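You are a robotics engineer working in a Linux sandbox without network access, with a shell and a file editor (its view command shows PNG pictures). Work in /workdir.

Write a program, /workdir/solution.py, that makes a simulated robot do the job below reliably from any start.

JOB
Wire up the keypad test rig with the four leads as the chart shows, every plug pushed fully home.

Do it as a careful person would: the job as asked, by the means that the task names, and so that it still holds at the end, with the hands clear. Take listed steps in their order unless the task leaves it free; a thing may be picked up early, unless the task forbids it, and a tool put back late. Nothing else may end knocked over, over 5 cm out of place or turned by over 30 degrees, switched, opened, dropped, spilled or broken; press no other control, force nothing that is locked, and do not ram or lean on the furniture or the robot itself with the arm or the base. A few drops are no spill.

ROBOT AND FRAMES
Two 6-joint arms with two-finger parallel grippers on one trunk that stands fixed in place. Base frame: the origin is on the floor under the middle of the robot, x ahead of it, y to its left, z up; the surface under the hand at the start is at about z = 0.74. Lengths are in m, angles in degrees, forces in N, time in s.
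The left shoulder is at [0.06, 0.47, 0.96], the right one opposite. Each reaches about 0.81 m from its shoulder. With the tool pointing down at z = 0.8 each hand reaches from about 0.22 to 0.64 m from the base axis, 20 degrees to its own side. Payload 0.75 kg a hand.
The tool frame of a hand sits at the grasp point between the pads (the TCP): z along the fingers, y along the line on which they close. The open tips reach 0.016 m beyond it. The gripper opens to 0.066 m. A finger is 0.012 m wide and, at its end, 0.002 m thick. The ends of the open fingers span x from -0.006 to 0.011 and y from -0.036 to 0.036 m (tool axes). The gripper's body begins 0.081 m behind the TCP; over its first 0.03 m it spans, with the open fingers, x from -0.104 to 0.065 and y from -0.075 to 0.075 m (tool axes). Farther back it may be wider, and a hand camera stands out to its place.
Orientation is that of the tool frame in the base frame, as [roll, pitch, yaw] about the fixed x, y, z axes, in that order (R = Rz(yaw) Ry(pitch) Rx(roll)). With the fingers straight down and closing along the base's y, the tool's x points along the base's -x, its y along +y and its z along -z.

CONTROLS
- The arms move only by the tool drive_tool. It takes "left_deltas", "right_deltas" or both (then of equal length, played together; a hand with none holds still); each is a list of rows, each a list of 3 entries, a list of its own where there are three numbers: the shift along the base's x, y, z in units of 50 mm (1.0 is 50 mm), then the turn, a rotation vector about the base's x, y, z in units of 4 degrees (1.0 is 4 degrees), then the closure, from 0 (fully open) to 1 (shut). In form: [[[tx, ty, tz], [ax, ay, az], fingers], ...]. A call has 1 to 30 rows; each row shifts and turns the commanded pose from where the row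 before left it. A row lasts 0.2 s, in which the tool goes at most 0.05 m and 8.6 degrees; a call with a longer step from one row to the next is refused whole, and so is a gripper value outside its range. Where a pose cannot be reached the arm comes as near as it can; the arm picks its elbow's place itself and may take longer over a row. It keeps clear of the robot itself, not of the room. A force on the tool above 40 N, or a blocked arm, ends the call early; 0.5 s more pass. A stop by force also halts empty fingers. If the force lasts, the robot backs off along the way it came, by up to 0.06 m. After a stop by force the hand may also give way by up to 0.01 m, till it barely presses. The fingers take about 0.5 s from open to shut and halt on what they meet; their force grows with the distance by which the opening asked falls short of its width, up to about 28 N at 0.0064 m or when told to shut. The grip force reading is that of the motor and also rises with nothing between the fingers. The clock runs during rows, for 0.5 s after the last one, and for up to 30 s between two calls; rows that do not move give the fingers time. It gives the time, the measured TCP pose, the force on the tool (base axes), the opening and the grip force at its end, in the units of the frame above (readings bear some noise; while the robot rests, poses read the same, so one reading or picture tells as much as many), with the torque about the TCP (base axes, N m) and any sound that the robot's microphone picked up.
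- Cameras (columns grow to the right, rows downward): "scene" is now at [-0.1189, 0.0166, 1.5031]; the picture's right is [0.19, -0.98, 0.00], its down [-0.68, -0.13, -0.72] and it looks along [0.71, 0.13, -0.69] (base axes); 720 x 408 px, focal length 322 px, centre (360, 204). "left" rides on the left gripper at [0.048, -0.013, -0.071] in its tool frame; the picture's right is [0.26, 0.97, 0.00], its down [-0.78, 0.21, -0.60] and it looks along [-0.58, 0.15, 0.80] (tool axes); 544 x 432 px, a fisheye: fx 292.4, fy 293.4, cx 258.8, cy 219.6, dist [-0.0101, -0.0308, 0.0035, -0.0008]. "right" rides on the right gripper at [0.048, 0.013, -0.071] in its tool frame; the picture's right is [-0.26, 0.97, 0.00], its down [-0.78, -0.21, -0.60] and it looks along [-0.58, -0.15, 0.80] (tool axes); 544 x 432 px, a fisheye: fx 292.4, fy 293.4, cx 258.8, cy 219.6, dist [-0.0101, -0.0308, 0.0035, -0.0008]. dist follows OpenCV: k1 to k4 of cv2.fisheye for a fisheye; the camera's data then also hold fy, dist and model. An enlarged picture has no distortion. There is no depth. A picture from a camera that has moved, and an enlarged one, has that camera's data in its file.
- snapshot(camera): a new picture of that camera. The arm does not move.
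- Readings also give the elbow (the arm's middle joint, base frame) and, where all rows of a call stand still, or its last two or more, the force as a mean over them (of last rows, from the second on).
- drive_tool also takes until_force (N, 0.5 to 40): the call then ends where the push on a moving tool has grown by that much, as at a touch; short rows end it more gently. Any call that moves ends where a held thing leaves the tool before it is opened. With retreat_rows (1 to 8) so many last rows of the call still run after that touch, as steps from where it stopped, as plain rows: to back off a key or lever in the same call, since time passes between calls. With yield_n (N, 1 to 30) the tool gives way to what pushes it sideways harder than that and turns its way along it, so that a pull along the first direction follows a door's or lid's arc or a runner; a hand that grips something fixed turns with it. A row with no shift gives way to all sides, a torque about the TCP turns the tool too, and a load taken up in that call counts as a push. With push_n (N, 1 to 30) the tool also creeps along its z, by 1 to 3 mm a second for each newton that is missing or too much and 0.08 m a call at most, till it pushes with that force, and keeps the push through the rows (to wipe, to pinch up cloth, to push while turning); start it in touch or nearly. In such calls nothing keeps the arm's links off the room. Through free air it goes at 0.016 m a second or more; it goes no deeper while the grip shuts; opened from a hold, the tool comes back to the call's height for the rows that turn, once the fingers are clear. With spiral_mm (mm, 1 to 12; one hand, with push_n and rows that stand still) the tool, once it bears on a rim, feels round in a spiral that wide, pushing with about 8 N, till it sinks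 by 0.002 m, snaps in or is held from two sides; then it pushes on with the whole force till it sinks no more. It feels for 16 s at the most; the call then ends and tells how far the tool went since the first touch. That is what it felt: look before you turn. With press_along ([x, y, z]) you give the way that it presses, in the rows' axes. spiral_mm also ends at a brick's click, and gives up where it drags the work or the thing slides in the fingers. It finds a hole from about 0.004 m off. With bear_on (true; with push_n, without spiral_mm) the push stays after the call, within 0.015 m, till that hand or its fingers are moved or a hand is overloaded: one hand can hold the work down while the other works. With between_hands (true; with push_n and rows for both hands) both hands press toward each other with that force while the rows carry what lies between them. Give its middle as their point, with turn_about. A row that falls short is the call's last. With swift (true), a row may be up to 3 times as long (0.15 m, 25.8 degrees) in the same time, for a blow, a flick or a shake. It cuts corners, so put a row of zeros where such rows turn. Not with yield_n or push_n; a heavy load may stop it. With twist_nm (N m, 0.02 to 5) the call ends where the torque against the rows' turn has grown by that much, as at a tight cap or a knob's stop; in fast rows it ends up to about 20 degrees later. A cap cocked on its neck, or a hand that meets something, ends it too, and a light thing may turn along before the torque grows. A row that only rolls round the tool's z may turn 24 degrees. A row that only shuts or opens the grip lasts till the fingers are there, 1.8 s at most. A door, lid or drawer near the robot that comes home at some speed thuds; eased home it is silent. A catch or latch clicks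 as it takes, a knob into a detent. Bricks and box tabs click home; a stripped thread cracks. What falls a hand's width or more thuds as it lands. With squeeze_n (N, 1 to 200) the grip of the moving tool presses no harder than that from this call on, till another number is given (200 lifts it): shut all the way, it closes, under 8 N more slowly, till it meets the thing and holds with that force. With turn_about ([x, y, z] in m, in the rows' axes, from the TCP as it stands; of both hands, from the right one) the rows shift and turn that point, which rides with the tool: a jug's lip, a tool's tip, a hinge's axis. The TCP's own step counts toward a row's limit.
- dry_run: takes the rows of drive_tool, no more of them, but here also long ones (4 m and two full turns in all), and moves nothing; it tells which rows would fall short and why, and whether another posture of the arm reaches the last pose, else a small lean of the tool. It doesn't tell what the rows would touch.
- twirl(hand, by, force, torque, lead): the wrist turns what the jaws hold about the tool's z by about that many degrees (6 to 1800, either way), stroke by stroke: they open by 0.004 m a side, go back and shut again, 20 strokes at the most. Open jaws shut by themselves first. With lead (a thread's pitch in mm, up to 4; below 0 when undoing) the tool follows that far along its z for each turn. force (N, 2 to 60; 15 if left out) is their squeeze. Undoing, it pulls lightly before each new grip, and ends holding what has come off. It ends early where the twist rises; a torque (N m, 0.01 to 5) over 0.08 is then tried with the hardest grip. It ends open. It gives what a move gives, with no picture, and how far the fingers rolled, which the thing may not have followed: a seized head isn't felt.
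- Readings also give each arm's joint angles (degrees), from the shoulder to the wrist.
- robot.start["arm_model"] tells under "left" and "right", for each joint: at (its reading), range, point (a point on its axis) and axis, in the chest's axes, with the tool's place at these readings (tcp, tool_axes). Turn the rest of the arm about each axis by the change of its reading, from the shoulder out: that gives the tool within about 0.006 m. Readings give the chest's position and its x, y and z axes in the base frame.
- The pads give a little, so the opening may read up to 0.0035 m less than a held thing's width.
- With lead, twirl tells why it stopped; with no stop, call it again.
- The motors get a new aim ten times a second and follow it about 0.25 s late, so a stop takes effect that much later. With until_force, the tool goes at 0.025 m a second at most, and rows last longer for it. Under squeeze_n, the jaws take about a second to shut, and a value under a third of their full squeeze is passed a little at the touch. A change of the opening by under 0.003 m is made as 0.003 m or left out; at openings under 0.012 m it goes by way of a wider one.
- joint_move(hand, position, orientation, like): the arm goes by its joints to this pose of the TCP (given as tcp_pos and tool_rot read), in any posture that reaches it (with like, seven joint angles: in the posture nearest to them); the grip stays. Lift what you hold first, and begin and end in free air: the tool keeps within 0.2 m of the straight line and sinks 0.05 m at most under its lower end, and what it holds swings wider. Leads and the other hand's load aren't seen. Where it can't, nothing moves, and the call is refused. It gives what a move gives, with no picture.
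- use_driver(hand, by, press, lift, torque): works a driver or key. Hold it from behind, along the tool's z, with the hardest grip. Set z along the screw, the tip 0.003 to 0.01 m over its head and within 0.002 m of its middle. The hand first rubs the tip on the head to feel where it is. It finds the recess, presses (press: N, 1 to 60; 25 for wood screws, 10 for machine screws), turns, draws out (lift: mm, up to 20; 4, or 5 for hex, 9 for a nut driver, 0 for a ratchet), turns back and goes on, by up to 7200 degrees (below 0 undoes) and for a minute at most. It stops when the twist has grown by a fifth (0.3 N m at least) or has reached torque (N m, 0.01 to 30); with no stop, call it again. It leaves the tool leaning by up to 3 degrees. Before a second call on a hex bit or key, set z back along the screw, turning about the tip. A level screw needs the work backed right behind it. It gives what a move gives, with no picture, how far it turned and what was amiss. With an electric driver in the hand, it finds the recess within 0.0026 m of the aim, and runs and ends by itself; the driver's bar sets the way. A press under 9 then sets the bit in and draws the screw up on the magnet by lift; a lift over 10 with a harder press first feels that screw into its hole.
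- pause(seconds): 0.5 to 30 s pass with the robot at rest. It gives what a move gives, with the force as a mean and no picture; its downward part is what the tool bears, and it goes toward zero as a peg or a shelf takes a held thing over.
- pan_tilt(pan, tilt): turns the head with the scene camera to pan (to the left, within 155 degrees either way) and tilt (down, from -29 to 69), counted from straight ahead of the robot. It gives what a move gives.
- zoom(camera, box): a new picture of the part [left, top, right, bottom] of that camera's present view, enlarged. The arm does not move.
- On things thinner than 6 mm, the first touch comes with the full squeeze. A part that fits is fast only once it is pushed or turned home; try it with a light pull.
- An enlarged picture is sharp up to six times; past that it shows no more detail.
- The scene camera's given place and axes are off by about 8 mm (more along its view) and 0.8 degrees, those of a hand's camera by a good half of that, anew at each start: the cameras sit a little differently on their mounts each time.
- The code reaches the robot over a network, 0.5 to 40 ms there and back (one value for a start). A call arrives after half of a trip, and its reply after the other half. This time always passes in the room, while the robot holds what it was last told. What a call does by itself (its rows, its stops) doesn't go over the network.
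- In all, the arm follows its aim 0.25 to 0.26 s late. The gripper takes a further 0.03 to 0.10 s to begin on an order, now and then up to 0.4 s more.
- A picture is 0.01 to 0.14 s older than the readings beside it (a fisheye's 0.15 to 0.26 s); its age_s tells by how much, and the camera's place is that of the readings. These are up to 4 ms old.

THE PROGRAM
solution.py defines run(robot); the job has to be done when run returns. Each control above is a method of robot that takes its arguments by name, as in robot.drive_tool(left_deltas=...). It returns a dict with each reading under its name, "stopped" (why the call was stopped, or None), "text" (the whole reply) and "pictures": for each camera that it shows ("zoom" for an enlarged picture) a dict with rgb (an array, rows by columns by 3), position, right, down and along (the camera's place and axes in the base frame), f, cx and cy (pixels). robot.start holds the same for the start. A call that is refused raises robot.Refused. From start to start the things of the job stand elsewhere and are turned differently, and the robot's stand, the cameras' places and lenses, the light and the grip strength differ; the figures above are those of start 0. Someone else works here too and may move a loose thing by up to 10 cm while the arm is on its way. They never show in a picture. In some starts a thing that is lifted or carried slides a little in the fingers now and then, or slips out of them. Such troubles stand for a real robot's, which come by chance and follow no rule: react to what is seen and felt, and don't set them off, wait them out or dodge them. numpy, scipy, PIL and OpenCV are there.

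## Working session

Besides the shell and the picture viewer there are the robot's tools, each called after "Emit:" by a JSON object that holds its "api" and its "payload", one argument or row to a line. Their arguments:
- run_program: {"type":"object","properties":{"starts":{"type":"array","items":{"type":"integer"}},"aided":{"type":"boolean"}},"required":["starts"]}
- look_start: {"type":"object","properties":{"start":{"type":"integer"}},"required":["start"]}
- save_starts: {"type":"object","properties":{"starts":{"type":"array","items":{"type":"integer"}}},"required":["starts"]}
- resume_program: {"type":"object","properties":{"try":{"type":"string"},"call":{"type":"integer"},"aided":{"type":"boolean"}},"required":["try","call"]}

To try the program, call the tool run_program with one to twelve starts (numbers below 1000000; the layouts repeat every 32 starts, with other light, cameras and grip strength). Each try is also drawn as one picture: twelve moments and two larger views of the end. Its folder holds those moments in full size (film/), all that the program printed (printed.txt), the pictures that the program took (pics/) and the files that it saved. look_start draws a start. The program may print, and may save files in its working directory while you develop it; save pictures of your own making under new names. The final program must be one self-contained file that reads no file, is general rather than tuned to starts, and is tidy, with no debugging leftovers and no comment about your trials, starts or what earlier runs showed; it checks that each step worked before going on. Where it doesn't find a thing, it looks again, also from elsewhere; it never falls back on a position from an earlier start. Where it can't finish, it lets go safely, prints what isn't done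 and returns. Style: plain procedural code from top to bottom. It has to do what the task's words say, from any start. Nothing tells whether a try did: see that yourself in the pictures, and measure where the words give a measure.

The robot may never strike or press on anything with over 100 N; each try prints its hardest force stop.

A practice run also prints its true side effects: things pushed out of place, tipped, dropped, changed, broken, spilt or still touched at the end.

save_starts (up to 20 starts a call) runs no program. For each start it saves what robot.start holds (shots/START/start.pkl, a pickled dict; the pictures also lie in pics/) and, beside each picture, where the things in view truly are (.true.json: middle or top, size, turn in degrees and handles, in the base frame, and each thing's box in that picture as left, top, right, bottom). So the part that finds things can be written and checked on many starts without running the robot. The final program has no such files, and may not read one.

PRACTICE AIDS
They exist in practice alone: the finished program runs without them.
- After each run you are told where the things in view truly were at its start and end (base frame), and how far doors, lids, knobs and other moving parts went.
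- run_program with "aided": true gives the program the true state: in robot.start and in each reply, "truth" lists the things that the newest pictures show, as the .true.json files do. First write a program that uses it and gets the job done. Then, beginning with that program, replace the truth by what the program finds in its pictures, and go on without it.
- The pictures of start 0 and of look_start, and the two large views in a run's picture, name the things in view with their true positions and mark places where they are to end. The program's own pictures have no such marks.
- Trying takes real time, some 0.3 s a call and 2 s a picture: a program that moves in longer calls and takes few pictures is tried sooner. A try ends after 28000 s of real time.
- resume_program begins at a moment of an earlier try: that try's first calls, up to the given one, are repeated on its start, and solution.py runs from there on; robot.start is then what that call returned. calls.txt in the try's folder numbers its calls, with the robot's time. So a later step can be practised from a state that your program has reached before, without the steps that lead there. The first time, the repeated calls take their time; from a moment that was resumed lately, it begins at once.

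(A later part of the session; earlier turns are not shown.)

```bash
cd /workdir/dev; cat p6_job.py
```

```text
from p5_plan import *

TRAVEL_Z = 0.90
CARRY_HEIGHT = 0.075


def survey_bench():
    """Parks the hand and gives, for each colour, where the bench map shows its lead."""
    pose = tool_pose()
    move(shifted(pose, UP * max(0.0, TRAVEL_Z - pose[2, 3])), PARKED["left"], pace=0.04)
    rig = state["rig_in_head"]
    pictures = [close_up("scene", apply(rig, [-0.155, y, -0.04]), 0.175) for y in (-0.18, 0.29)]
    view = bench_map(pictures, rig)
    debug("survey", map=view)
    return lead_scores(view, state["bench"]["scene"])


def see_plug(colour, guess, half, sigma, search=True):
    """Looks at a plug with the hand's camera; gives its pose in the arm's readings, how well it fits, and the picture."""
    camera = hand_camera()
    guess = inverse(camera) @ guess
    picture = close_up("left", apply(guess, [-0.012, 0, 0]), half)
    score = colour_score(picture["rgb"], state["bench"]["left"], colour)
    shape = plug_shape(colour)
    if search:
        guess, _ = spot_shape(picture, score, shape, guess)
    pose, share = fit_shape(picture, score, shape, guess, np.array(sigma))
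    debug("plug", colour, share, show=(picture, colour, pose))
    return camera @ pose, share, picture


def inward(point, most):
    """A shift of at most so much from a point of the rig frame toward the free middle of the bench."""
    return np.array([np.clip(BENCH_MIDDLE - point[0], -most, most), 0, 0])


def touch_down():
    return not drive(rest(10), push_n=3, press_along=[0, 0, -1])["stopped"]


def holds(colour):
    width = 2 * PLUGS[colour]["half"][0]
    return width - 0.0032 < finger_gap() < width + 0.0015


def let_go(gap):
    """Opens the fingers where they are and lifts them clear."""
    relax()
    set_gap(gap)
    pose = tool_pose()
    away = inward(apply(inverse(state["rig"]), pose[:3, 3]), 0.025)
    move(shifted(pose, [0, 0, 0.02]), shifted(pose, away + [0, 0, 0.07]))


def pick_plug(colour, lying, grasp):
    """Takes a plug that lies on the bench and lifts it; gives its pose in the tool's frame, or None."""
    plug = local_rig(lying[:3, 3]) @ lying
    gap, away = grasp_gap(colour), inward(lying[:3, 3], 0.035)
    want_gap(0.045)
    above = shifted(plug @ grasp, away + [0, 0, 0.06])
    move(shifted(above, UP * (TRAVEL_Z - above[2, 3])), pace=0.04)
    for shift, half, leeway in ((away + [0, 0, 0.055], 0.06, 0.04), (away / 3 + [0, 0, 0.03], 0.04, 0.015),
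                                ([0, 0, 0.019], 0.035, 0.01)):
        if not move(shifted(plug @ grasp, shift)):
            return None
        seen, share, _ = see_plug(colour, plug, half, [0.06, 0.06, 0.15, 0.02, 0.02, 0.02])
        debug("  off", pp(inverse(plug) @ seen))
        if share < 0.45 or np.linalg.norm(difference(plug, seen)[:3]) > leeway:
            return None
        plug = seen
        want_gap(gap + 0.004)
    want_gap(gap)
    for _ in range(2):
        move(shifted(plug @ grasp, [0, 0, 0.016]), pace=0.01)
    if not (move(shifted(plug @ grasp, [0, 0, 0.004]), pace=0.004) and touch_down()):
        return None
    debug("  down", pp(inverse(plug) @ tool_pose() @ inverse(grasp)), tool_force())
    set_gap(0)
    debug("  shut", "%.4f" % finger_gap(), tool_force())
    if not holds(colour):
        return None
    pose = tool_pose()
    move(shifted(pose, [0, 0, 0.025]), shifted(pose, away + [0, 0, CARRY_HEIGHT]), pace=0.015)
    return see_held(colour, inverse(grasp_pose(aim_angles(grasp)[1])), True)[0]


def see_held(colour, held, search=False):
    """The pose in the tool's frame of the plug between the fingers (None if it isn't seen), and the picture."""
    if not holds(colour):
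        return None, None
    twist = 0.03 if PLUGS[colour]["flat"] else 0.001
    seen, share, picture = see_plug(colour, tool_pose() @ held, 0.04, [twist, 0.08, 0.03, 0.004, 0.002, 0.004], search)
    held = inverse(tool_pose()) @ seen
    debug("  held", pp(grasp_pose(26) @ held))
    return (held if share > 0.35 else None), picture


def slopes(rgb):
    """Directions of the edges in a picture, much the same however strong the edges are."""
    grey = cv2.GaussianBlur(np.log(cv2.cvtColor(rgb, cv2.COLOR_RGB2GRAY).astype(np.float32) + 25), (0, 0), 0.8)
    slope = np.stack(np.gradient(grey), -1)
    return slope / np.sqrt((slope ** 2).sum(2, keepdims=True) + 0.04 ** 2)


def see_socket(picture, rig, name, colour, held, reach):
    """Matches what shows of a socket and its label between the fingers; gives the corrected rig and the likeness."""
    camera = hand_camera()
    guess = inverse(camera) @ rig
    fingers = [np.vstack([part, part + [0.004, 0.05 * np.sign(part[0, 1]), 0]])
               for parts in finger_shape(finger_gap() - 0.001) for part in parts]
    half = PLUGS[colour]["half"]
    pin = block_edges([0, -half[0], -half[1]], [PLUGS[colour]["pin"], half[0], half[1]])
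    pin = pin * [1, 0.8, 0.65] if PLUGS[colour]["flat"] else pin * [1, 0.5, 0.5]
    plug = [apply(held, part) for part in plug_shape(colour)[0] + [pin]]
    hidden = silhouette(picture, fingers + plug, state["mount"])
    u, v = np.round(texel(*state["sockets"][name][1:])).astype(int)
    rows, columns = np.mgrid[v - 70:v + 22, u - 50:u + 50]
    pixels = project(picture, apply(guess, face_point(np.stack([columns, rows], -1))))
    shown = cv2.erode(sample(1 - hidden, pixels), np.ones((7, 7))).astype(np.float32)
    seen = slopes(sample(cv2.GaussianBlur(picture["rgb"], (0, 0), 1.0), pixels)) * shown[..., None]
    known = slopes(state["face"][v - 70 - reach:v + 22 + reach, u - 50 - reach:u + 50 + reach])
    energy = cv2.matchTemplate((known ** 2).sum(2), shown, cv2.TM_CCORR) + 20
    likely, shift = peak(cv2.matchTemplate(known, seen, cv2.TM_CCORR) / np.sqrt(energy * ((seen ** 2).sum() + 20)))
    error = rig[:3, :3] @ np.r_[0, shift * TEXEL]
    ray = unit(apply(rig, state["sockets"][name] + [0, 0, 0.01]) - camera[:3, 3])
    debug("  socket", likely, shift * TEXEL * 1000, keep=(picture, rig, name, colour, held, camera, finger_gap()))
    return shifted(rig, error - ray * (ray @ error)), likely


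def tip_offset(colour, name, rig, held):
    """Where the held plug's tip lies from the mouth of a socket, in the rig's axes."""
    return apply(inverse(rig) @ tool_pose() @ held, [PLUGS[colour]["pin"], 0, 0]) - state["sockets"][name]


def line_up(colour, name, rig, held):
    """Steers the held plug's tip to the mouth of its socket; gives the rig and the plug in the tool as last seen."""
    pin, roll = PLUGS[colour]["pin"], least_roll(name, rig, inverse(held))
    for distance in (0.045, 0.034, 0.026, 0.019, 0.013, 0.008, 0.005, 0.002):
        if distance > 0.015:
            move(rig @ seat_pose(name, pin + distance, roll) @ inverse(held), pace=0.006)
        else:
            advance = np.clip(-tip_offset(colour, name, rig, held)[0] - distance, 0, 0.008)
            drive([np.r_[rig[:3, 0] * advance / 2, 0, 0, 0]] * 2 + rest(1))
        held, picture = see_held(colour, held)
        if held is None:
            return rig, None
        seen, likely = see_socket(picture, rig, name, colour, held, 20)
        if likely > 0.45:
            rig = seen
        debug("  miss", tip_offset(colour, name, rig, held) * 1000, pp(inverse(rig) @ tool_pose() @ held), tip=colour, socket=name)
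        for _ in range(3 if distance < 0.02 else 0):
            across = tip_offset(colour, name, rig, held) * [0, 1, 1]
            if np.linalg.norm(across) > 0.0005 + 0.04 * distance:
                drive([swing_step(apply(tool_pose() @ held, [pin, 0, 0]), -0.8 * rig[:3, :3] @ across)] + rest(1))
                debug("  swung", tip_offset(colour, name, rig, held) * 1000, state["reading"]["left_joint angles"][4:6])
    return rig, held


def shove(axis, held, force, wind, sway=0.0):
    """Presses along an axis. The tool turns against the arm's give under wind newtons, so that the plug doesn't cant."""
    matrix, lever = jacobian(), tool_pose()[:3, :3] @ held[:3, 3]
    give = matrix[3:] @ (matrix.T @ np.r_[axis, np.cross(lever, axis)] / STIFFNESS)
    step = np.r_[0, 0, 0, wind * give + np.radians(sway) * UP]
    return drive([step / 5] * 5 + rest(5), push_n=force, press_along=axis.tolist(), yield_n=1)


def push_home(colour, name, rig, held):
    """Pushes the plug in, harder and harder, till it snaps; tells whether it did and how deep it got."""
    for force, wind, sway in ((3, 0, 0), (6, 9, 0), (8, 7, 0), (10, 6, 0), (12, 5, 0), (13, 4, 0), (14, 0, 1.2),
                              (14, 0, -2.4), (15, -8, 1.2), (16, 7, 0), (17, 7, 0), (18, 0, 0)):
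        reply = shove(rig[:3, 0], held, force, wind, sway)
        depth = tip_offset(colour, name, rig, held)[0]
        debug("  push", force, tip_offset(colour, name, rig, held) * 1000, tool_force(), reply["left_moment"], extra(reply)[:1], tip=colour, socket=name)
        if "heard: snap" in reply["text"]:
            if not reply["stopped"]:
                shove(rig[:3, 0], held, min(force + 3, 16), 0)
            return True, depth
        if reply["stopped"] or (force >= 8 and depth < 0.0045):
            break
    return False, depth


def plug_in(colour, name, held):
    """Carries the held plug to its socket and pushes it home; tells whether that worked."""
    rig = state["local"][name]
    grasp = inverse(held)
    waiting = rig @ seat_pose(name, 0.08, least_roll(name, rig, grasp)) @ grasp
    move(shifted(waiting, UP * (CARRY_HEIGHT - SOCKET_HEIGHT + 0.012)), pace=0.02)
    for _ in range(5):
        rig, held = line_up(colour, name, rig, held)
        if held is None:
            return False
        home, depth = push_home(colour, name, rig, held)
        relax()
        debug("* pushed", name, home, depth * 1000, tool_force(), tip=colour, socket=name)
        if home:
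            state["seated"][name] = colour
            set_gap(grasp_gap(colour))
            pose = tool_pose()
            move(shifted(pose, -0.02 * pose[:3, 2]), shifted(pose, -0.07 * pose[:3, 2]), pace=0.01)
            return True
        for force in (3, 6, 8, 10, 12, 14):
            if tip_offset(colour, name, rig, held)[0] > 0:
                shove(-rig[:3, 0], held, force, 3)
    move(shifted(tool_pose(), [-0.04, 0, 0]), pace=0.006)
    return False


def draw_lead(colour, name, held, far_plug, room):
    """Draws the lead by the held plug so that the other one comes to lie where it can be taken."""
    pose = tool_pose()
    rear = apply(pose @ held, [-BODY - SLEEVE, 0, 0])
    rig = local_rig(apply(inverse(state["rig"]), rear))
    rear, tool, blocks = apply(inverse(rig), rear), inverse(rig) @ pose, obstacles()
    for cost, goal in plan_drag(far_plug, rear, PLUGS[colour]["cable"] - 0.02, room, state["sockets"][name] - [0.09, 0, 0]):
        if usable(shifted(tool, goal - rear), 0.016, blocks):
            debug("  draw", cost, rear * 1000, goal * 1000)
            move(rig @ shifted(tool, goal - rear), pace=0.015)
            return


def see_cable(colour, guess):
    """The pose of a piece of cable, set right across its length by the hand's camera; None if it isn't there."""
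    pose = inverse(hand_camera()) @ guess
    picture = close_up("left", pose[:3, 3], 0.05)
    along, across = np.mgrid[-12:13, -35:36] * 0.001
    view = sample(picture["rgb"], project(picture, apply(pose, np.stack([along, across, 0 * along], -1))))
    score = cv2.GaussianBlur(colour_score(view, state["bench"]["left"], colour), (0, 0), 1.2) - 3 * np.abs(across)
    found = score.max(1) > 0.25
    debug("  cable", found.sum(), show=(picture, np.stack([along[:, 0], across[0, score.argmax(1)], 0 * along[:, 0]], -1)[found], pose))
    if found.sum() < 12:
        return None
    slope, offset = theilslopes(across[0, score.argmax(1)][found], along[found, 0])[:2]
    return nudged(guess, [0, 0, np.clip(np.arctan(slope), -0.2, 0.2), 0, offset, 0])


def tug(colour, lying, grasp, goal):
    """Takes a lead by its cable and draws it to where its plug lies free; tells whether it had the cable."""
    cable = shifted(local_rig(lying[:3, 3]) @ lying, -0.006 * UP)
    away = inward(lying[:3, 3], 0.025)
    want_gap(CABLE_GAP + 0.008)
    above = shifted(cable @ grasp, away)
    move(shifted(above, UP * (TRAVEL_Z - above[2, 3])), pace=0.04)
    for shift in (away + [0, 0, 0.045], away / 3 + [0, 0, 0.024]):
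        cable = see_cable(colour, cable) if move(shifted(cable @ grasp, shift)) else None
        if cable is None:
            return False
        want_gap(CABLE_GAP)
    for _ in range(3):
        for _ in range(2):
            move(shifted(cable @ grasp, 0.012 * UP), pace=0.01)
        if not touch_down():
            return False
        lowest = min(apply(tool_pose(), hand_points(CABLE_GAP))[:, 2])
        cable = see_cable(colour, shifted(cable, UP * (lowest + 0.002 - cable[2, 3])))
        if cable is None:
            return False
        aside = (inverse(cable) @ tool_pose() @ inverse(grasp))[1, 3]
        debug("  aside", aside * 1000, tool_force())
        if abs(aside) < 0.004:
            break
        relax()
        move(shifted(tool_pose(), 0.015 * UP), pace=0.01)
    set_gap(0)
    debug("  cable gap", "%.4f" % finger_gap())
    pose = tool_pose()
    there = shifted(pose, state["rig"][:3, :3] @ (goal - lying[:3, 3]))
    move(shifted(pose, away / 2 + 0.03 * UP), shifted(there, 0.03 * UP), shifted(there, 0.014 * UP), pace=0.012)
    touch_down()
    return True


def put_down(colour):
    """Lays what the fingers may hold on the free middle of the bench and lets go."""
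    pose = tool_pose()
    place = apply(inverse(state["rig"]), pose[:3, 3])
    if state["closure"] == 1 and finger_gap() > 0.004 and place[2] > 0.035 - SOCKET_HEIGHT:
        heading, tilt, _ = aim_angles(pose)
        spot = apply(local_rig(place), [BENCH_MIDDLE, max(place[1], 0.0), 0.03 - SOCKET_HEIGHT])
        move(shifted(pose, inward(place, 0.04)), frame(aim(heading, tilt), spot), pace=0.015)
        touch_down()
    let_go(grasp_gap(colour))


def next_step(scores):
    """The easiest thing to do now, as (cost, colour, kind, details), or None."""
    blocks, steps = obstacles(), []
    for rank, colour in enumerate(PLUGS):
        free = [name for name in state["wiring"][colour] if name not in state["seated"]]
        others = np.float32(np.max([scores[other] for other in PLUGS if other != colour], axis=0) > 0.3)
        room = cv2.distanceTransform(np.uint8(others == 0), cv2.DIST_L2, 3) * np.float32(CELL)
        plugs = sorted((plug for plug, _ in find_plugs(scores[colour], colour)[:len(free)]), key=lambda plug: -plug[1, 3])
        cramped = len(free) == 2
        options, failures = [], state["failures"].get((colour, "plug"), 0)
        for index, plug in enumerate(plugs):
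            awkward = least_roll(free[-1], state["local"][free[-1]], grasp_pose(26)) < -20
            name = free[-1] if awkward else free[index]
            tilt = best_tilt(name, state["rig"])
            cramped = cramped and plan_grasp(colour, plug, tilt, 0 * others, blocks) is None
            plan = plan_grasp(colour, plug, tilt, others, blocks)
            if plan:
                far_plug = plugs[1 - index] if len(plugs) == 2 else None
                options.append((plan[0] + index + 4 * failures, "plug", (plug, plan[1], name, far_plug, room)))
        for plug in plugs if not options or failures else []:
            plan = plan_tug(colour, plug, scores, others, room, blocks)
            if plan:
                cost = plan[0] / 4 + (-3 if cramped else 5) + 4 * state["failures"].get((colour, "cable"), 0)
                options.append((cost, "cable", plan[1:]))
        debug("  options", colour, [(plug[:2, 3] * 1000, round(aim_angles(plug @ grasp_pose(0))[0])) for plug in plugs], [(round(o[0], 1), o[1]) for o in options])
        steps += [(cost + 0.4 * rank - 4 * (len(free) == 1), colour, kind, details) for cost, kind, details in options]
    return min(steps, key=lambda step: step[0], default=None)


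def wire_up():
    for _ in range(40):
        scores = survey_bench()
        if len(state["seated"]) == 2 * len(PLUGS):
            return
        step = next_step(scores)
        if step is None:
            return
        _, colour, kind, details = step
        debug("* step", colour, kind, details[2] if kind == "plug" else (details[0][:2, 3] * 1000, details[2][:2] * 1000))
        if kind == "plug":
            plug, grasp, name, far_plug, room = details
            held = pick_plug(colour, plug, grasp)
            if held is not None and far_plug is not None:
                draw_lead(colour, name, held, far_plug, room)
            worked = held is not None and plug_in(colour, name, held)
            if not worked:
                put_down(colour)
        else:
            worked = tug(colour, *details)
            let_go(CABLE_GAP)
        if worked:
            state["failures"].pop((colour, "plug"), None)
        if kind == "cable" or not worked:
            state["failures"][colour, kind] = state["failures"].get((colour, kind), 0) + (0.5 if worked else 1)
        if not worked: debug("* FAILED")  # DEV
```

```bash
cd /workdir/dev; cat exp.py dbg.py ev.py u.py viz.py; cat ../solution.py | head -60; ls ../runs; ls ..; ls ../shots
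```

```text
import pickle,importlib,os
J=importlib.import_module('p6_job' if os.path.exists('/workdir/dev/p6_job.py') else 'p4_setup')
globals().update({k:v for k,v in vars(J).items() if not k.startswith('__')})
import dbg; from dbg import pp,extra
dbg.install(J)
def st(tag): r=state['reading'];debug(tag,pp(tool_pose()),r['left_contact_force'],'%.4f'%r['left_finger_gap'],r['left_gripper_force'],r['stopped'],extra(r))
def things(r):
    T=r['truth'];return T['things'] if isinstance(T,dict) else T
def tplug(cam,c,near):
    T=things(call('snapshot',camera=cam))
    t=min([t for t in T if t['name']==c+' plug'],key=lambda t:np.linalg.norm(np.array(t['centre'])-near))
    return np.array(t['centre']),t.get('yaw'),t.get('tilt')
def resume(robot,f):
    o=pickle.load(open(f,'rb'));state.update(o[0]);state['robot']=robot;state['reading']=robot.start
    return o[1:]
def save(*a,f='state.pkl'): pickle.dump(({k:v for k,v in state.items() if k!='robot'},*a),open(f,'wb'))
def true_pose(c):
    p,yaw,tilt=tplug('left',c,tool_pose()[:3,3])
    R=turn([0,0,np.radians(yaw+90)])@turn([0,np.radians(90-tilt),0])
    L=PLUGS[c]['pin'];P=frame(R,p+R@[(L+.038)/2-L,0,0])
    return P
import sys,pickle,numpy as np,cv2
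from PIL import Image
np.set_printoptions(precision=1,suppress=True,linewidth=200)
def install(J):
    import viz
    viz.V=J
    n=[0];log=open('log.txt','w')
    def true_tip(c,name,fresh):
        if 'truth' not in J.state: return None
        if fresh: J.call('snapshot',camera='left')
        T=J.state['truth'];T=T['things'] if isinstance(T,dict) else T
        r=J.state['rig'];S=np.array([.5255 if r[0,3]>.503 else .4755,min((.065,.115,.165),key=lambda y:abs(y-r[1,3]))+J.SOCKETS[name],.785])
        P=[t for t in T if t['name']==c+' plug']
        if not P: return None
        t=min(P,key=lambda t:np.linalg.norm(np.array(t['centre'])-S))
        R=J.turn([0,0,np.radians(t.get('yaw',0)+90)])@J.turn([0,np.radians(90-t.get('tilt',90)),0])
        return np.r_[(np.array(t['centre'])+R@[(J.PLUGS[c]['pin']+.038)/2,0,0]-S)*1000,t.get('yaw',0)+90,t.get('tilt',90)]
    def debug(*a,show=None,map=None,keep=None,tip=None,socket=None,**k):
        tag='';a=list(a)
        if show is not None:
            p,what,pose=show;n[0]+=1;tag='#%03d'%n[0]
            if isinstance(what,str): im=viz.draw(p,what,pose)
            else:
                im=p['rgb'].copy()
                for q in J.project(p,J.apply(pose,what)): cv2.circle(im,(int(q[0]),int(q[1])),3,(0,255,255),-1)
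            cv2.putText(im,tag,(5,22),0,.8,(255,255,255),2)
            Image.fromarray(im).save('d%03d.jpg'%n[0],quality=88)
            pickle.dump((dict(p),what,pose,dict(J.state['bench']),J.state['mount']),open('d%03d.pkl'%n[0],'wb'))
        if map is not None:
            n[0]+=1;tag='#%03d'%n[0];Image.fromarray(map).save('m%03d.png'%n[0])
            pickle.dump(({k:v for k,v in J.state.items() if k not in('robot','lens')}|{'lens':J.state['lens']},),open('s%03d.pkl'%n[0],'wb'))
            a.append('call %d'%J.state.get('calls',0))
        if keep is not None:
            pickle.dump((keep,true_tip(keep[3],keep[2],False)),open('k%03d.pkl'%n[0],'wb'))
        if tip is not None: a+=['TRUE',true_tip(tip,socket,'miss' not in a[0])]
        line=' '.join(['%6.1f'%J.state['reading']['t'],tag]+['%.2f'%x if isinstance(x,float) else str(x) for x in a])
        print(line,file=log,flush=True)
        if str(a[0]).startswith('*'): print(line)
    J.HOOK[0]=debug
    return debug
def pp(T):
    from scipy.spatial.transform import Rotation
    return '%s mm %s deg'%(T[:3,3]*1000,Rotation.from_matrix(T[:3,:3]).as_euler('xyz',degrees=True))
def extra(r):
    return [l for l in r['text'].split('\n') if not l.startswith(('left_','right_','t:','chest','head pan','left joints','right joints','truth'))]
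import glob,pickle,re,sys
from p6_job import *
import p6_job as J
np.set_printoptions(precision=1,suppress=True,linewidth=200,formatter={'float':lambda x:'%5.1f'%x})
def setup(run):
    state.update(pickle.load(open(sorted(glob.glob(run+'/s*.pkl'))[0],'rb'))[0])
def set_tool(T,gap):
    state['reading']=dict(state['reading'],left_tcp_pos=T[:3,3],left_tool_rot=Rotation.from_matrix(T[:3,:3]).as_euler('xyz',degrees=True),left_finger_gap=gap)
def looks(run):
    setup(run)
    for f in sorted(glob.glob(run+'/k*.pkl')):
        (picture,rig,name,colour,held,camera,gap),true=pickle.load(open(f,'rb'))
        set_tool(camera@state['mount'],gap)
        yield int(f[-7:-4]),picture,rig,name,colour,held,true
def eul(T): return np.r_[T[:3,3]*1000,Rotation.from_matrix(T[:3,:3]).as_euler('xyz',degrees=True)]
import json,numpy as np,cv2
from PIL import Image
def load(path):
    p=json.load(open(path.replace('.png','.json')))
    for k in('position','right','down','along','dist'):
        if k in p: p[k]=np.array(p[k])
    p['rgb']=np.array(Image.open(path).convert('RGB'))
    return p
def ray(p,u,v):
    d=p['right']*(u-p['cx'])/p['f']+p['down']*(v-p['cy'])/p['f']+p['along']
    return d/np.linalg.norm(d)
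def onz(p,u,v,z=0.74):
    d=ray(p,u,v); return p['position']+d*(z-p['position'][2])/d[2]
def montage(fs,out='/tmp/m.png',cols=2,scale=1):
    ims=[Image.open(f).convert('RGB') if isinstance(f,str) else Image.fromarray(f) for f in fs]
    ims=[i.resize((int(i.width*scale),int(i.height*scale)),Image.LANCZOS) for i in ims]
    w=max(i.width for i in ims);h=max(i.height for i in ims)
    W=Image.new('RGB',(w*cols,h*((len(ims)+cols-1)//cols)))
    for i,m in enumerate(ims): W.paste(m,((i%cols)*w,(i//cols)*h))
    W.save(out)
def plot(series,size=(320,200),line=True,title=''):
    im=np.full((size[1],size[0],3),255,np.uint8)
    X=np.concatenate([s[0] for s in series]);Y=np.concatenate([s[1] for s in series])
    f=lambda x,y:(int(30+(x-X.min())/(np.ptp(X)+1e-9)*(size[0]-40)),int(size[1]-20-(y-Y.min())/(np.ptp(Y)+1e-9)*(size[1]-40)))
    for (x,y),c in zip(series,[(0,0,200),(200,0,0),(0,150,0),(150,0,150)]*3):
        P=[f(a,b) for a,b in zip(x,y)]
        for p in P: cv2.circle(im,p,2,c,-1)
        if line: cv2.polylines(im,[np.array(P)],False,c,1)
    cv2.putText(im,'%s y %.2f..%.2f'%(title,Y.min(),Y.max()),(2,12),0,.42,(0,0,0),1);cv2.putText(im,'x %.2f..%.2f'%(X.min(),X.max()),(60,size[1]-4),0,.42,(0,0,0),1)
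    return im
import sys;sys.path.insert(0,'/workdir/dev')
from u import load,montage,Image
import p1_vision as V, numpy as np, cv2
np.set_printoptions(precision=2,suppress=True,linewidth=200)
def draw(p,shape,pose,im=None,col=(255,0,255),marks=()):
    im=p['rgb'].copy() if im is None else im
    if isinstance(shape,str): marks=([V.PLUGS[shape]['pin'],0,0],);shape=V.plug_shape(shape)
    pts,n=V.outline(p,shape,pose,5)
    for q in V.project(p,V.apply(pose,pts)): cv2.circle(im,(int(round(q[0])),int(round(q[1]))),1,col,-1)
    for X in marks:
        q=V.project(p,V.apply(pose,X));cv2.drawMarker(im,(int(round(q[0])),int(round(q[1]))),col,cv2.MARKER_CROSS,12)
    return im
import sys; sys.path.insert(0,'/workdir/dev')
from exp import *
def run(robot):
    resume(robot,'/workdir/runs/028_start0/s017.pkl')
    want_gap(0)
    D=[]
    move(shifted(tool_pose(),[0,0,0]))
    for name in ('TRIG','LAMP'):
        rig=state['local'][name];g=grasp_pose(26)
        goal=rig@seat_pose(name,.04,least_roll(name,rig,g))@g
        move(shifted(goal,[-.03,0,.06]),shifted(goal,[-.03,0,0]));move(goal,pace=.006)
        for j in range(6):
            M=jacobian();size=.0004/max(np.linalg.norm(M[:3,j]),.06)
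            for sign,n in ((1,16),(-1,26),(1,10)):
                for i in range(n):
                    M=jacobian();r=drive([M[:,j]*size*sign])
                    D.append((name,j,sign*size,tool_pose(),tool_load(),M))
    pickle.dump(D,open('D.pkl','wb'))
002_start1
003_start0
004_start0
005_start0
006_start0
006_start10
006_start7
007_start10
008_start10
009_start0
009_start12
009_start2
009_start8
010_start0
011_start0
012_start0
013_start0
014_start0
015_start0
016_start0
016_start3
017_start0
018_start0
019_start0
020_start0
020_start1
020_start10
020_start12
020_start13
020_start14
020_start15
020_start2
020_start3
020_start4
020_start7
020_start8
021_start14
022_start0
022_start3
023_start0
024_start0
025_start0
026_start0
027_start0
028_start0
028_start3
029_start0
dev
pics
runs
shots
solution.py
start0
0
1
10
11
12
13
14
15
2
3
4
5
6
7
8
9
```

View /workdir/start0/pics/000_scene.png

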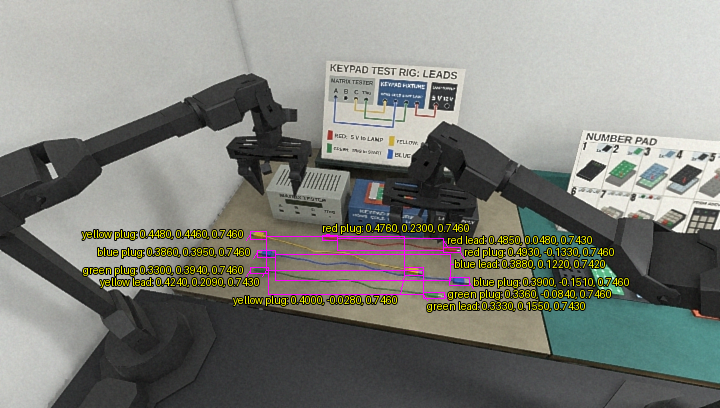

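```bash
cd /workdir/runs/028_start3; ls | grep -v '^[dk][0-9]' | head -50; grep -n "push\|miss\|\* " log.txt | sed -n 1,140p | cut -c1-260
```

```text
calls.txt
film
film.png
log.txt
m017.png
m030.png
m043.png
m088.png
m101.png
m105.png
m109.png
m122.png
m126.png
m139.png
m143.png
m147.png
m151.png
m155.png
m159.png
m163.png
m167.png
m171.png
m175.png
m179.png
m183.png
m187.png
m191.png
m195.png
m199.png
m203.png
m207.png
m211.png
m215.png
m219.png
m223.png
m227.png
m231.png
m235.png
m239.png
m243.png
m247.png
m251.png
m255.png
m259.png
pics
printed.txt
s017.pkl
s030.pkl
s043.pkl
s088.pkl
26:  43.6  * step green plug TRIG
41:  73.9    miss [-45.35  -1.86  -1.06] [-59.35 170.11  -1.06] mm [-0.23 -0.02  0.51] deg TRUE [-46.52  -1.55  -1.91   1.    88.  ]
45:  75.1    miss [-33.45  -0.79  -0.99] [-47.45 171.26  -1.12] mm [-0.04 -0.57  0.15] deg TRUE [-35.52  -1.    -0.91   0.    88.  ]
49:  76.3    miss [-26.52  -0.04   0.18] [-40.52 172.18   0.16] mm [ 0.2  -0.13 -0.49] deg TRUE [-29.54   0.    -0.36   0.    87.  ]
53:  77.6    miss [-18.35   0.85  -0.05] [-32.35 172.97  -0.14] mm [-0.17 -0.42 -0.11] deg TRUE [-22.54   1.    -0.36   0.    87.  ]
57:  78.8    miss [-12.35   1.23  -0.68] [-26.35 173.32  -0.74] mm [-0.26 -0.28  0.01] deg TRUE [-16.54   1.    -0.36   0.    87.  ]
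62:  81.0    miss [-8.41 -0.25  0.69] [-22.41 171.92   0.46] mm [-0.52 -0.98 -0.29] deg TRUE [-12.52   0.     1.09   0.    88.  ]
66:  82.2    miss [-6.88 -0.15 -0.71] [-20.88 171.95  -0.86] mm [-0.43 -0.67 -0.01] deg TRUE [-10.54   0.    -0.36   0.    87.  ]
72:  85.3    miss [-2.32  0.45  0.24] [-16.32 172.57   0.07] mm [-0.32 -0.72 -0.11] deg TRUE [-5.52  0.    0.09  0.   88.  ]
73:  87.9    push 3 [ 7.06 -0.03 -0.62] [-8.8  2.5  5.5] [-0.06, -0.05, 0.05] [] TRUE [ 3.48  0.    0.09  0.   88.  ]
74:  90.5    push 6 [12.53  0.04 -1.96] [-11.7   2.    4.5] [-0.13, 0.03, 0.18] [] TRUE [ 8.5   0.    0.45  0.   91.  ]
75:  93.1    push 8 [13.34  0.09 -2.62] [-16.3   2.2   5.6] [-0.19, 0.02, 0.06] [] TRUE [ 9.48  0.   -0.09  0.   92.  ]
76:  95.7    push 10 [13.75  0.33 -2.71] [-18.3   3.6   7.6] [-0.06, 0.19, 0.13] [] TRUE [ 9.48  0.   -0.09  0.   92.  ]
77:  98.3    push 12 [17.91  0.22 -2.1 ] [-18.4   1.1   6.9] [0.15, 0.5, 0.21] ['heard: snap'] TRUE [13.48  0.   -0.09  0.   92.  ]
78: 105.5  * pushed TRIG True 17.91 [-3.4 -3.3  3.8] TRUE [13.48 -0.45 -0.09 -1.   92.  ]
84: 111.6  * step green plug START
98: 137.1    miss [-46.08   0.07   7.91] [-60.08 -25.87   7.78] mm [-0.54 -0.42 -0.06] deg TRUE [-47.5    0.     7.55   0.    89.  ]
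102: 138.5    miss [-34.33   0.55  -0.89] [-48.33 -25.49  -0.95] mm [ 0.07 -0.13  0.34] deg TRUE [-36.5    0.    -1.45   0.    89.  ]
106: 139.8    miss [-25.62   0.19  -1.93] [-39.62 -25.76  -1.98] mm [-0.12 -0.1  -0.01] deg TRUE [-27.52  -1.    -1.91   0.    88.  ]
110: 141.0    miss [-20.92   0.6   -0.35] [-34.91 -25.34  -0.23] mm [-0.13  0.61 -0.03] deg TRUE [-22.52   0.55  -0.91  -1.    88.  ]
114: 142.2    miss [-13.9    1.66   0.41] [-27.9  -24.38   0.74] mm [-0.12  1.49  0.35] deg TRUE [-14.52   0.55   0.09  -1.    88.  ]
119: 144.4    miss [-8.67 -1.14  0.01] [-22.66 -27.16   0.31] mm [-0.22  1.37  0.27] deg TRUE [-10.52  -1.45   0.09  -1.    88.  ]
124: 146.5    miss [-5.85 -0.24 -0.27] [-19.84 -26.26   0.02] mm [-0.13  1.33  0.26] deg TRUE [-7.52 -0.45 -0.91 -1.   88.  ]
128: 147.8    miss [-1.59  0.59 -1.44] [-15.58 -25.39  -1.16] mm [-0.14  1.29  0.09] deg TRUE [-3.52 -0.45 -1.91 -1.   88.  ]
130: 151.3    push 3 [ 5.68 -0.37 -0.14] [-12.2  10.6   5.1] [-0.04, -0.14, 0.11] [] TRUE [ 2.46 -0.45 -0.36 -1.   87.  ]
131: 153.9    push 6 [10.19 -0.    0.11] [-13.1   8.3   5.3] [0.02, -0.08, 0.05] [] TRUE [ 7.48  0.    0.09  0.   88.  ]
132: 156.5    push 8 [10.47  0.04  0.17] [-15.2   9.6   5.1] [-0.06, -0.09, 0.09] [] TRUE [ 7.48 -1.    0.09  0.   88.  ]
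133: 159.1    push 10 [11.2   0.24  0.15] [-17.5   8.    3.7] [-0.02, -0.03, 0.03] [] TRUE [ 8.48 -0.55  0.09  1.   88.  ]
134: 161.7    push 12 [11.67  0.4   0.15] [-22.9  11.6   6.4] [0.16, 0.0, 0.19] [] TRUE [ 8.48 -1.    0.09  0.   88.  ]
135: 164.3    push 13 [12.35  0.45  0.11] [-13.1  -1.    4.1] [0.4, 0.31, 0.36] [] TRUE [ 8.48 -0.55  0.09  1.   88.  ]
136: 166.8    push 14 [13.38  0.97 -0.36] [-31.9  14.8   7. ] [-0.04, 0.02, 0.07] [] TRUE [ 9.48 -0.55  0.09  1.   88.  ]
137: 169.4    push 14 [18.28  0.75 -0.72] [-11.8  -4.8   4.5] [0.37, 0.49, 0.36] ['heard: snap'] TRUE [13.5  0.   0.   0.  90. ]
139: 170.8  * pushed START True 18.28 [ 2.9 -3.8  0.3] TRUE [13.5  0.   0.   0.  90. ]
145: 177.6  * step red plug LAMP
160: 210.6    miss [-48.61  -4.42  -2.07] [-58.61 -82.44  -2.14] mm [ 0.22 -0.11  0.25] deg TRUE [-50.51  -5.    -1.84   0.    88.  ]
164: 212.0    miss [-33.35   1.46  -0.17] [-43.35 -76.51  -0.29] mm [ 0.13 -0.38 -0.09] deg TRUE [-36.51   1.     0.16   0.    88.  ]
168: 213.3    miss [-27.48  -0.96  -0.57] [-37.48 -78.91  -0.67] mm [-0.23 -0.28 -0.16] deg TRUE [-30.51  -1.     0.16   0.    88.  ]
172: 214.5    miss [-18.23   0.54  -1.32] [-28.23 -77.42  -1.4 ] mm [-0.17 -0.15 -0.1 ] deg TRUE [-21.53  -0.    -0.26   0.    87.  ]
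178: 217.6    miss [-15.15   0.3    0.38] [-25.15 -77.68   0.31] mm [ 0.21 -0.09 -0.01] deg TRUE [-18.53  -0.     0.74   0.    87.  ]
182: 218.8    miss [-8.08  1.25 -0.3 ] [-18.08 -76.71  -0.27] mm [ 0.21  0.45 -0.12] deg TRUE [-10.53   1.    -0.26   0.    87.  ]
187: 221.0    miss [-4.91 -0.42 -0.28] [-14.91 -78.36  -0.27] mm [-0.24  0.36 -0.25] deg TRUE [-7.51 -0.    0.16  0.   88.  ]
191: 222.3    miss [-2.56 -0.59 -0.48] [-12.56 -78.53  -0.44] mm [-0.24  0.53 -0.23] deg TRUE [-5.53 -0.   -1.26  0.   87.  ]
193: 225.8    push 3 [ 3.31 -0.05 -0.25] [-14.8  12.4   6.3] [-0.04, -0.13, 0.1] ['stops so far: 1, the hardest at 40 N'] TRUE [ 0.47 -0.   -0.26  0.   87.  ]
194: 228.4    push 6 [ 5.9  -0.19 -1.45] [-5.5 -1.3  4. ] [0.34, 0.2, 0.28] ['stops so far: 1, the hardest at 40 N'] TRUE [ 2.49  0.42  0.42  1.   91.  ]
195: 231.0    push 8 [ 8.91  0.39 -2.55] [-23.3  17.3   6.9] [-0.06, -0.02, 0.16] ['stops so far: 1, the hardest at 40 N'] TRUE [ 5.48  0.42 -0.16  1.   92.  ]
196: 233.6    push 10 [ 9.78  0.36 -3.59] [-11.4  -2.6   3.9] [0.37, 0.5, 0.36] ['stops so far: 1, the hardest at 40 N'] TRUE [ 5.41  0.42  0.09  1.   95.  ]
197: 236.2    push 12 [11.55  1.07 -4.45] [-31.5  18.7   6.1] [-0.01, 0.07, 0.14] ['stops so far: 1, the hardest at 40 N'] TRUE [ 5.36  0.42  0.51  1.   96.  ]
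198: 238.8    push 13 [13.74  1.01 -5.27] [-11.3  -7.    2.7] [0.46, 0.56, 0.31] ['stops so far: 1, the hardest at 40 N'] TRUE [ 5.32  0.42 -0.08  1.   97.  ]
199: 241.4    push 14 [19.5   1.31 -5.85] [-29.9  13.7   4.7] [0.12, 0.17, 0.07] ['stops so far: 1, the hardest at 40 N'] TRUE [ 5.32  0.42 -0.08  1.   97.  ]
201: 243.6    push 14 [22.06 -0.59 -6.6 ] [ 3.6 -5.8  2.8] [0.13, 0.19, 0.03] ['stops so far: 2, the hardest at 40 N'] TRUE [ 5.32 -0.   -0.08  0.   97.  ]
202: 245.2  * pushed LAMP False 22.06 [ 2.2 -2.4  0.1] TRUE [ 5.32 -0.   -0.08  0.   97.  ]
206: 252.4    miss [-52.75  -1.39   4.81] [-62.75 -79.57   4.37] mm [ 0.13 -2.24  1.16] deg TRUE [-57.8   -1.59   8.75   1.    99.  ]
210: 254.1    miss [-41.81  -1.45  12.13] [-51.69 -79.21  10.54] mm [-0.63 -8.91 -1.25] deg TRUE [-43.68  -1.    11.92   0.    97.  ]
214: 255.8    miss [-27.04  -2.14  -1.99] [-37.04 -80.15  -2.17] mm [-0.18 -0.73  0.15] deg TRUE [-31.54  -2.42  -1.26  -1.    87.  ]
218: 257.0    miss [-19.77  -0.38   0.45] [-29.77 -78.37   0.42] mm [0.19 0.13 0.  ] deg TRUE [-24.56  -0.42   1.33  -1.    86.  ]
222: 258.2    miss [-13.6   -0.22   0.19] [-23.6  -78.2    0.18] mm [ 0.19  0.25 -0.03] deg TRUE [-18.56  -0.42   1.33  -1.    86.  ]
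226: 259.4    miss [-7.68 -0.73 -0.32] [-17.68 -78.72  -0.28] mm [0.19 0.55 0.04] deg TRUE [-12.56  -1.42   1.33  -1.    86.  ]
230: 260.7    miss [-5.25  0.35 -0.89] [-15.25 -77.64  -0.78] mm [0.19 0.88 0.03] deg TRUE [-9.56 -0.42  0.33 -1.   86.  ]
235: 262.8    miss [-1.46  0.38 -0.37] [-11.45 -77.62  -0.17] mm [0.01 1.44 0.13] deg TRUE [-5.56 -0.42  1.33 -1.   86.  ]
236: 265.5    push 3 [ 2.27 -0.74 -1.45] [-20.5  16.6   6.3] [-0.21, -0.71, 0.37] ['stops so far: 2, the hardest at 40 N'] TRUE [-2.59 -1.42  0.91 -1.   85.  ]
237: 268.0    push 6 [ 3.03 -2.15 -2.1 ] [-1.6 -6.9  4.3] [0.27, -0.3, 0.5] ['stops so far: 2, the hardest at 40 N'] TRUE [-1.56 -3.42  0.33 -1.   86.  ]
238: 270.6    push 8 [ 3.25 -2.33 -1.98] [-29.4  17.    6.7] [-0.39, -1.02, 0.83] ['stops so far: 2, the hardest at 40 N'] TRUE [-1.56 -3.42  0.33 -1.   86.  ]
239: 276.6  * pushed LAMP False 3.25 [ 0.3 -2.7  2.2] TRUE [-1.56 -1.42 -0.67 -1.   86.  ]
243: 281.0    miss [-43.18  -2.65   1.23] [-53.18 -80.57   0.9 ] mm [-0.15 -1.6  -0.32] deg TRUE [-47.52  -2.42   3.16  -1.    88.  ]
247: 282.2    miss [-38.19  -0.33   6.25] [-48.19 -78.27   6.13] mm [-0.38 -0.38 -0.29] deg TRUE [-42.54  -0.42   7.74  -1.    87.  ]
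251: 283.6    miss [-25.7   -1.51   2.76] [-35.7  -79.47   2.74] mm [-0.29  0.17 -0.11] deg TRUE [-30.56  -1.42   3.33  -1.    86.  ]
255: 284.9    miss [-19.35  -0.7   -0.13] [-29.35 -78.68  -0.18] mm [-0.09  0.03 -0.01] deg TRUE [-23.56  -1.42   1.33  -1.    86.  ]
259: 286.1    miss [-12.75   0.63  -0.33] [-22.75 -77.31  -0.41] mm [-0.09 -0.18 -0.22] deg TRUE [-17.56   0.58   0.33  -1.    86.  ]
263: 287.3    miss [-8.9   0.44 -0.26] [-18.9  -77.52  -0.26] mm [-0.09  0.3  -0.09] deg TRUE [-13.56  -0.42   1.33  -1.    86.  ]
267: 288.5    miss [-5.39 -0.01 -0.54] [-15.39 -77.97  -0.46] mm [ 0.01  0.71 -0.15] deg TRUE [-10.56  -0.42   0.33  -1.    86.  ]
271: 289.8    miss [-2.2   0.65 -0.9 ] [-12.19 -77.33  -0.73] mm [ 0.01  1.24 -0.03] deg TRUE [-6.56 -0.42  0.33 -1.   86.  ]
274: 294.3    push 3 [ 3.71 -1.7  -2.61] [-14.5  10.3   1.9] [-0.14, -0.33, 0.22] ['stops so far: 2, the hardest at 40 N'] TRUE [-0.54 -2.42 -1.26 -1.   87.  ]
275: 296.9    push 6 [ 3.83 -2.18 -6.74] [ 1.3 -8.5 -1.3] [0.22, 0.11, 0.05] ['stops so far: 2, the hardest at 40 N'] TRUE [-0.51 -3.   -4.84  0.   88.  ]
276: 299.4    push 8 [  3.98  -3.49 -10.39] [-24.3  14.    0.6] [-0.09, -0.02, 0.03] ['stops so far: 2, the hardest at 40 N'] TRUE [-0.51 -5.42 -8.42 -1.   89.  ]
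277: 303.0  * pushed LAMP False 3.98 [-4.5 -1.   1.9] TRUE [-0.51 -4.42 -9.42 -1.   89.  ]
281: 307.7    miss [-43.99  -3.89   1.26] [-53.98 -81.88   0.93] mm [ 0.14 -1.64  0.03] deg TRUE [-47.52  -3.42   2.16  -1.    88.  ]
285: 308.9    miss [-39.27   0.09   3.06] [-49.27 -77.88   2.98] mm [-0.09 -0.15 -0.08] deg TRUE [-43.54   0.58   4.74  -1.    87.  ]
289: 310.4    miss [-25.16  -1.49   6.27] [-35.16 -79.41   6.19] mm [-0.86 -0.14 -0.32] deg TRUE [-29.54  -1.42   7.74  -1.    87.  ]
293: 311.6    miss [-18.74   0.15   0.04] [-28.74 -77.85   0.  ] mm [-0.09  0.07  0.12] deg TRUE [-22.56   0.58   2.33  -1.    86.  ]
297: 312.8    miss [-13.72   0.07  -0.47] [-23.72 -77.93  -0.53] mm [ 0.01 -0.09  0.12] deg TRUE [-18.56  -0.42   1.33  -1.    86.  ]
301: 314.0    miss [-8.38  0.31 -0.28] [-18.38 -77.68  -0.28] mm [0.1  0.31 0.06] deg TRUE [-12.56  -0.42   1.33  -1.    86.  ]
305: 315.2    miss [-6.16  0.4   0.29] [-16.15 -77.6    0.33] mm [0.01 0.48 0.13] deg TRUE [-10.56  -0.42   1.33  -1.    86.  ]
309: 316.5    miss [-0.95  0.21  0.32] [-10.95 -77.83   0.48] mm [0.01 1.21 0.35] deg TRUE [-5.56 -0.42  1.33 -1.   86.  ]
310: 319.1    push 3 [ 2.4  -0.66 -0.32] [-15.3  12.2   4.8] [-0.16, -0.42, 0.28] ['stops so far: 2, the hardest at 40 N'] TRUE [-2.56 -1.42  1.33 -1.   86.  ]
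311: 321.7    push 6 [ 3.24 -1.37 -0.13] [-1.4 -6.4  0.4] [0.15, -0.16, 0.47] ['stops so far: 2, the hardest at 40 N'] TRUE [-1.54 -2.42  0.74 -1.   87.  ]
312: 324.3    push 8 [ 3.88 -1.25 -0.12] [-28.1  17.5   6. ] [-0.38, -0.98, 0.73] ['stops so far: 2, the hardest at 40 N'] TRUE [-0.54 -3.42  0.74 -1.   87.  ]
313: 329.1  * pushed LAMP False 3.88 [-0.8 -3.2  1.7] TRUE [-0.54 -1.42  0.74 -1.   87.  ]
317: 333.7    miss [-44.94  -2.62   0.9 ] [-54.94 -80.55   0.58] mm [ 0.24 -1.51 -0.31] deg TRUE [-48.52  -1.42   2.16  -1.    88.  ]
321: 334.9    miss [-37.15  -1.41   6.79] [-47.15 -79.31   6.68] mm [-0.57 -0.32 -0.46] deg TRUE [-41.57  -1.84   8.33  -2.    86.  ]
325: 336.3    miss [-26.25  -1.86   1.86] [-36.25 -79.82   1.85] mm [-0.38  0.21 -0.09] deg TRUE [-30.56  -1.42   3.33  -1.    86.  ]
329: 337.6    miss [-19.34  -0.13   0.18] [-29.34 -78.13   0.17] mm [0.4  0.22 0.12] deg TRUE [-23.56  -0.42   1.33  -1.    86.  ]
333: 338.8    miss [-12.93   0.44  -0.61] [-22.93 -77.6   -0.62] mm [0.5  0.26 0.38] deg TRUE [-17.56  -0.42   1.33  -1.    86.  ]
337: 340.0    miss [-8.32  1.63 -1.09] [-18.32 -76.42  -1.05] mm [0.5  0.5  0.36] deg TRUE [-13.56   0.58   0.33  -1.    86.  ]
344: 344.1    miss [-4.66  1.63  0.24] [-14.66 -76.41   0.18] mm [ 0.61 -0.04  0.38] deg TRUE [-8.54  0.58  0.74 -1.   87.  ]
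350: 347.2    miss [-2.98  0.57  0.8 ] [-12.98 -77.47   0.81] mm [0.13 0.34 0.35] deg TRUE [-7.54 -0.42  1.74 -1.   87.  ]
352: 350.7    push 3 [ 2.82 -1.85 -2.16] [ 1.5 -4.3  0.8] [0.14, -0.1, 0.27] ['stops so far: 2, the hardest at 40 N'] TRUE [-1.56 -3.42 -1.67 -1.   86.  ]
353: 353.3    push 6 [ 3.74 -2.36 -2.9 ] [-16.2   8.3   5.1] [-0.19, -0.81, 0.41] ['stops so far: 2, the hardest at 40 N'] TRUE [-1.54 -3.42 -2.26 -1.   87.  ]
355: 355.7    push 8 [ 3.2  -3.31 -4.59] [ 6.8 -7.1 -2. ] [0.03, 0.14, 0.0] ['stops so far: 3, the hardest at 40 N'] TRUE [-1.53 -4.   -3.26  0.   87.  ]
356: 357.1  * pushed LAMP False 3.20 [-5.   3.6 -1.6] TRUE [-0.53 -4.   -3.26  0.   87.  ]
357: 369.8  * FAILED
363: 372.9  * step yellow plug ROWS
378: 401.3    miss [-47.77   1.67   4.92] [-60.77  79.74   4.92] mm [-0.29 -0.01  0.02] deg TRUE [-49.     1.55   5.    -1.    90.  ]
382: 402.8    miss [-36.24   3.03  -1.91] [-49.24  81.05  -1.87] mm [-0.41  0.14  0.24] deg TRUE [-38.   3.  -1.   0.  90.]
386: 404.0    miss [-25.48  -1.11  -1.23] [-38.48  76.97  -1.13] mm [ 0.25  0.39 -0.03] deg TRUE [-28.    -1.45   0.    -1.    90.  ]
390: 405.2    miss [-20.16  -0.2    0.39] [-33.16  77.91   0.38] mm [ 0.26 -0.07 -0.18] deg TRUE [-22.    -0.45   1.    -1.    90.  ]
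394: 406.5    miss [-12.89   0.26  -0.26] [-25.89  78.35  -0.28] mm [ 0.31 -0.1  -0.08] deg TRUE [-15.    -0.45   1.    -1.    90.  ]
398: 407.7    miss [-8.7   0.02  0.09] [-21.7   78.11   0.11] mm [ 0.42  0.06 -0.07] deg TRUE [-11.    -0.45   1.    -1.    90.  ]
402: 409.0    miss [-4.55  0.92 -0.52] [-17.55  79.04  -0.52] mm [ 0.35  0.01 -0.17] deg TRUE [-7.    0.55  0.   -1.   90.  ]
407: 411.2    miss [-2.41 -0.26 -0.47] [-15.41  77.83  -0.49] mm [ 0.39 -0.09 -0.07] deg TRUE [-5.   -0.45  0.   -1.   90.  ]
408: 413.8    push 3 [ 6.17  0.14 -0.77] [-9.5  4.4  3.8] [-0.04, -0.07, 0.08] ['stops so far: 3, the hardest at 40 N'] TRUE [ 3.   -0.45  0.   -1.   90.  ]
409: 416.4    push 6 [ 9.77 -0.02 -0.43] [-12.    3.8   3.3] [-0.05, -0.06, 0.05] ['stops so far: 3, the hardest at 40 N'] TRUE [ 7.   -0.45  0.   -1.   90.  ]
410: 419.0    push 8 [11.28  0.19 -0.62] [-19.9   6.7   5.5] [-0.02, 0.02, 0.05] ['stops so far: 3, the hardest at 40 N'] TRUE [ 8.  0.  0.  0. 90.]
411: 421.6    push 10 [11.85  0.28 -0.3 ] [-17.4   4.6   3. ] [0.01, -0.02, 0.1] ['stops so far: 3, the hardest at 40 N'] TRUE [ 8.  0.  0.  0. 90.]
412: 424.1    push 12 [16.6   0.24 -0.21] [-19.3   5.3   5.1] [0.03, 0.06, 0.16] ['heard: snap'] TRUE [13.  0.  0.  0. 90.]
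413: 431.2  * pushed ROWS True 16.60 [-6.  -0.2 -0.2] TRUE [13.  0.  0.  0. 90.]
419: 437.6  * step yellow cable (array([-60.47,  61.33]), array([-160., -100.]))
430: 467.4  * step yellow cable (array([-88.97, -17.79]), array([-160.,  220.]))
441: 499.1  * step blue plug COLS
456: 528.6    miss [-46.39  -0.8   10.99] [-59.39  25.26  10.97] mm [-0.54 -0.03  0.  ] deg TRUE [-47.    -1.    10.45   0.    91.  ]
460: 530.0    miss [-37.06   2.39  -3.93] [-50.06  28.39  -3.89] mm [0.28 0.27 0.28] deg TRUE [-38.   2.  -4.   0.  90.]
464: 531.2    miss [-26.44   0.51   0.04] [-39.43  26.43   0.15] mm [-0.11  0.59  0.62] deg TRUE [-28.   0.   0.   0.  90.]
468: 532.5    miss [-18.92   0.47  -1.06] [-31.92  26.62  -1.15] mm [ 0.11 -0.32 -0.38] deg TRUE [-20.01  -0.44  -0.55  -1.    91.  ]
472: 533.7    miss [-12.88   0.52  -0.49] [-25.88  26.6   -0.61] mm [ 0.01 -0.42 -0.1 ] deg TRUE [-14.01   0.56  -0.55  -1.    91.  ]
476: 534.9    miss [-8.91  0.45 -0.04] [-21.91  26.54  -0.1 ] mm [ 0.09 -0.21 -0.1 ] deg TRUE [-10.01  -0.44   0.45  -1.    91.  ]
480: 536.1    miss [-5.06 -0.01 -1.27] [-18.06  26.07  -1.33] mm [ 0.1  -0.19 -0.08] deg TRUE [-6.01 -0.44 -1.55 -1.   91.  ]
486: 539.3    miss [-1.8   0.22  0.5 ] [-14.79  26.43   0.21] mm [-0.4  -1.19 -0.69] deg TRUE [-3.01 -0.44  0.45 -1.   91.  ]
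487: 541.9    push 3 [ 4.55 -0.08  0.17] [-8.4  4.1  4.8] [-0.05, -0.03, 0.06] ['stops so far: 3, the hardest at 40 N'] TRUE [ 2.99 -0.44  0.45 -1.   91.  ]
488: 544.5    push 6 [ 8.46 -0.16  0.12] [-11.4   5.4   8.1] [0.03, 0.11, 0.13] ['stops so far: 3, the hardest at 40 N'] TRUE [ 7.    0.   -0.55  0.   91.  ]
489: 547.1    push 8 [9.25 0.04 0.18] [-16.5   7.5   6.1] [0.23, 0.03, 0.27] ['stops so far: 3, the hardest at 40 N'] TRUE [ 7.    0.   -0.55  0.   91.  ]
490: 549.7    push 10 [9.96 0.14 0.21] [-17.4   6.6   4.2] [0.08, 0.09, 0.13] ['stops so far: 3, the hardest at 40 N'] TRUE [ 7.98  0.   -0.11  0.   92.  ]
491: 552.3    push 12 [10.34  0.3   0.26] [-22.6   9.5   6.4] [0.2, 0.16, 0.2] ['stops so far: 3, the hardest at 40 N'] TRUE [ 8.    0.   -0.55  0.   91.  ]
492: 554.8    push 13 [10.68  0.61  0.25] [-22.6   9.2   7. ] [0.09, 0.2, 0.06] ['stops so far: 3, the hardest at 40 N'] TRUE [ 9.    0.   -0.55  0.   91.  ]
493: 557.4    push 14 [14.5   0.53  0.6 ] [-21.7   8.1   4.8] [0.28, 0.28, 0.19] ['heard: snap'] TRUE [11.98  0.44 -0.11  1.   92.  ]
494: 564.4  * pushed COLS True 14.50 [-4.6 -3.4 -0.1] TRUE [13.    0.    0.45  0.   91.  ]
500: 570.9  * step blue cable (array([-215.18,  226.8 ]), array([-100.,  400.]))
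511: 605.0  * step yellow plug C
525: 627.9    miss [-42.79  -3.65   6.9 ] [-55.77 220.46   6.18] mm [ 0.65 -3.34 -0.31] deg TRUE [-93.93  -2.56   6.78 179.    94.  ]
529: 629.1    miss [-34.45  -2.4   -1.46] [-47.45 221.56  -1.3 ] mm [-0.39  0.53  0.37] deg TRUE [-88.  -2.   0. 180.  90.]
533: 630.3    miss [-26.63   0.77  -0.14] [-39.63 224.77  -0.1 ] mm [0.13 0.02 0.17] deg TRUE [-80.     1.45   1.   179.    90.  ]
537: 631.6    miss [-18.24   0.12   0.72] [-31.24 224.21   0.75] mm [-0.16 -0.02 -0.2 ] deg TRUE [-72.     0.45   2.   179.    90.  ]
```

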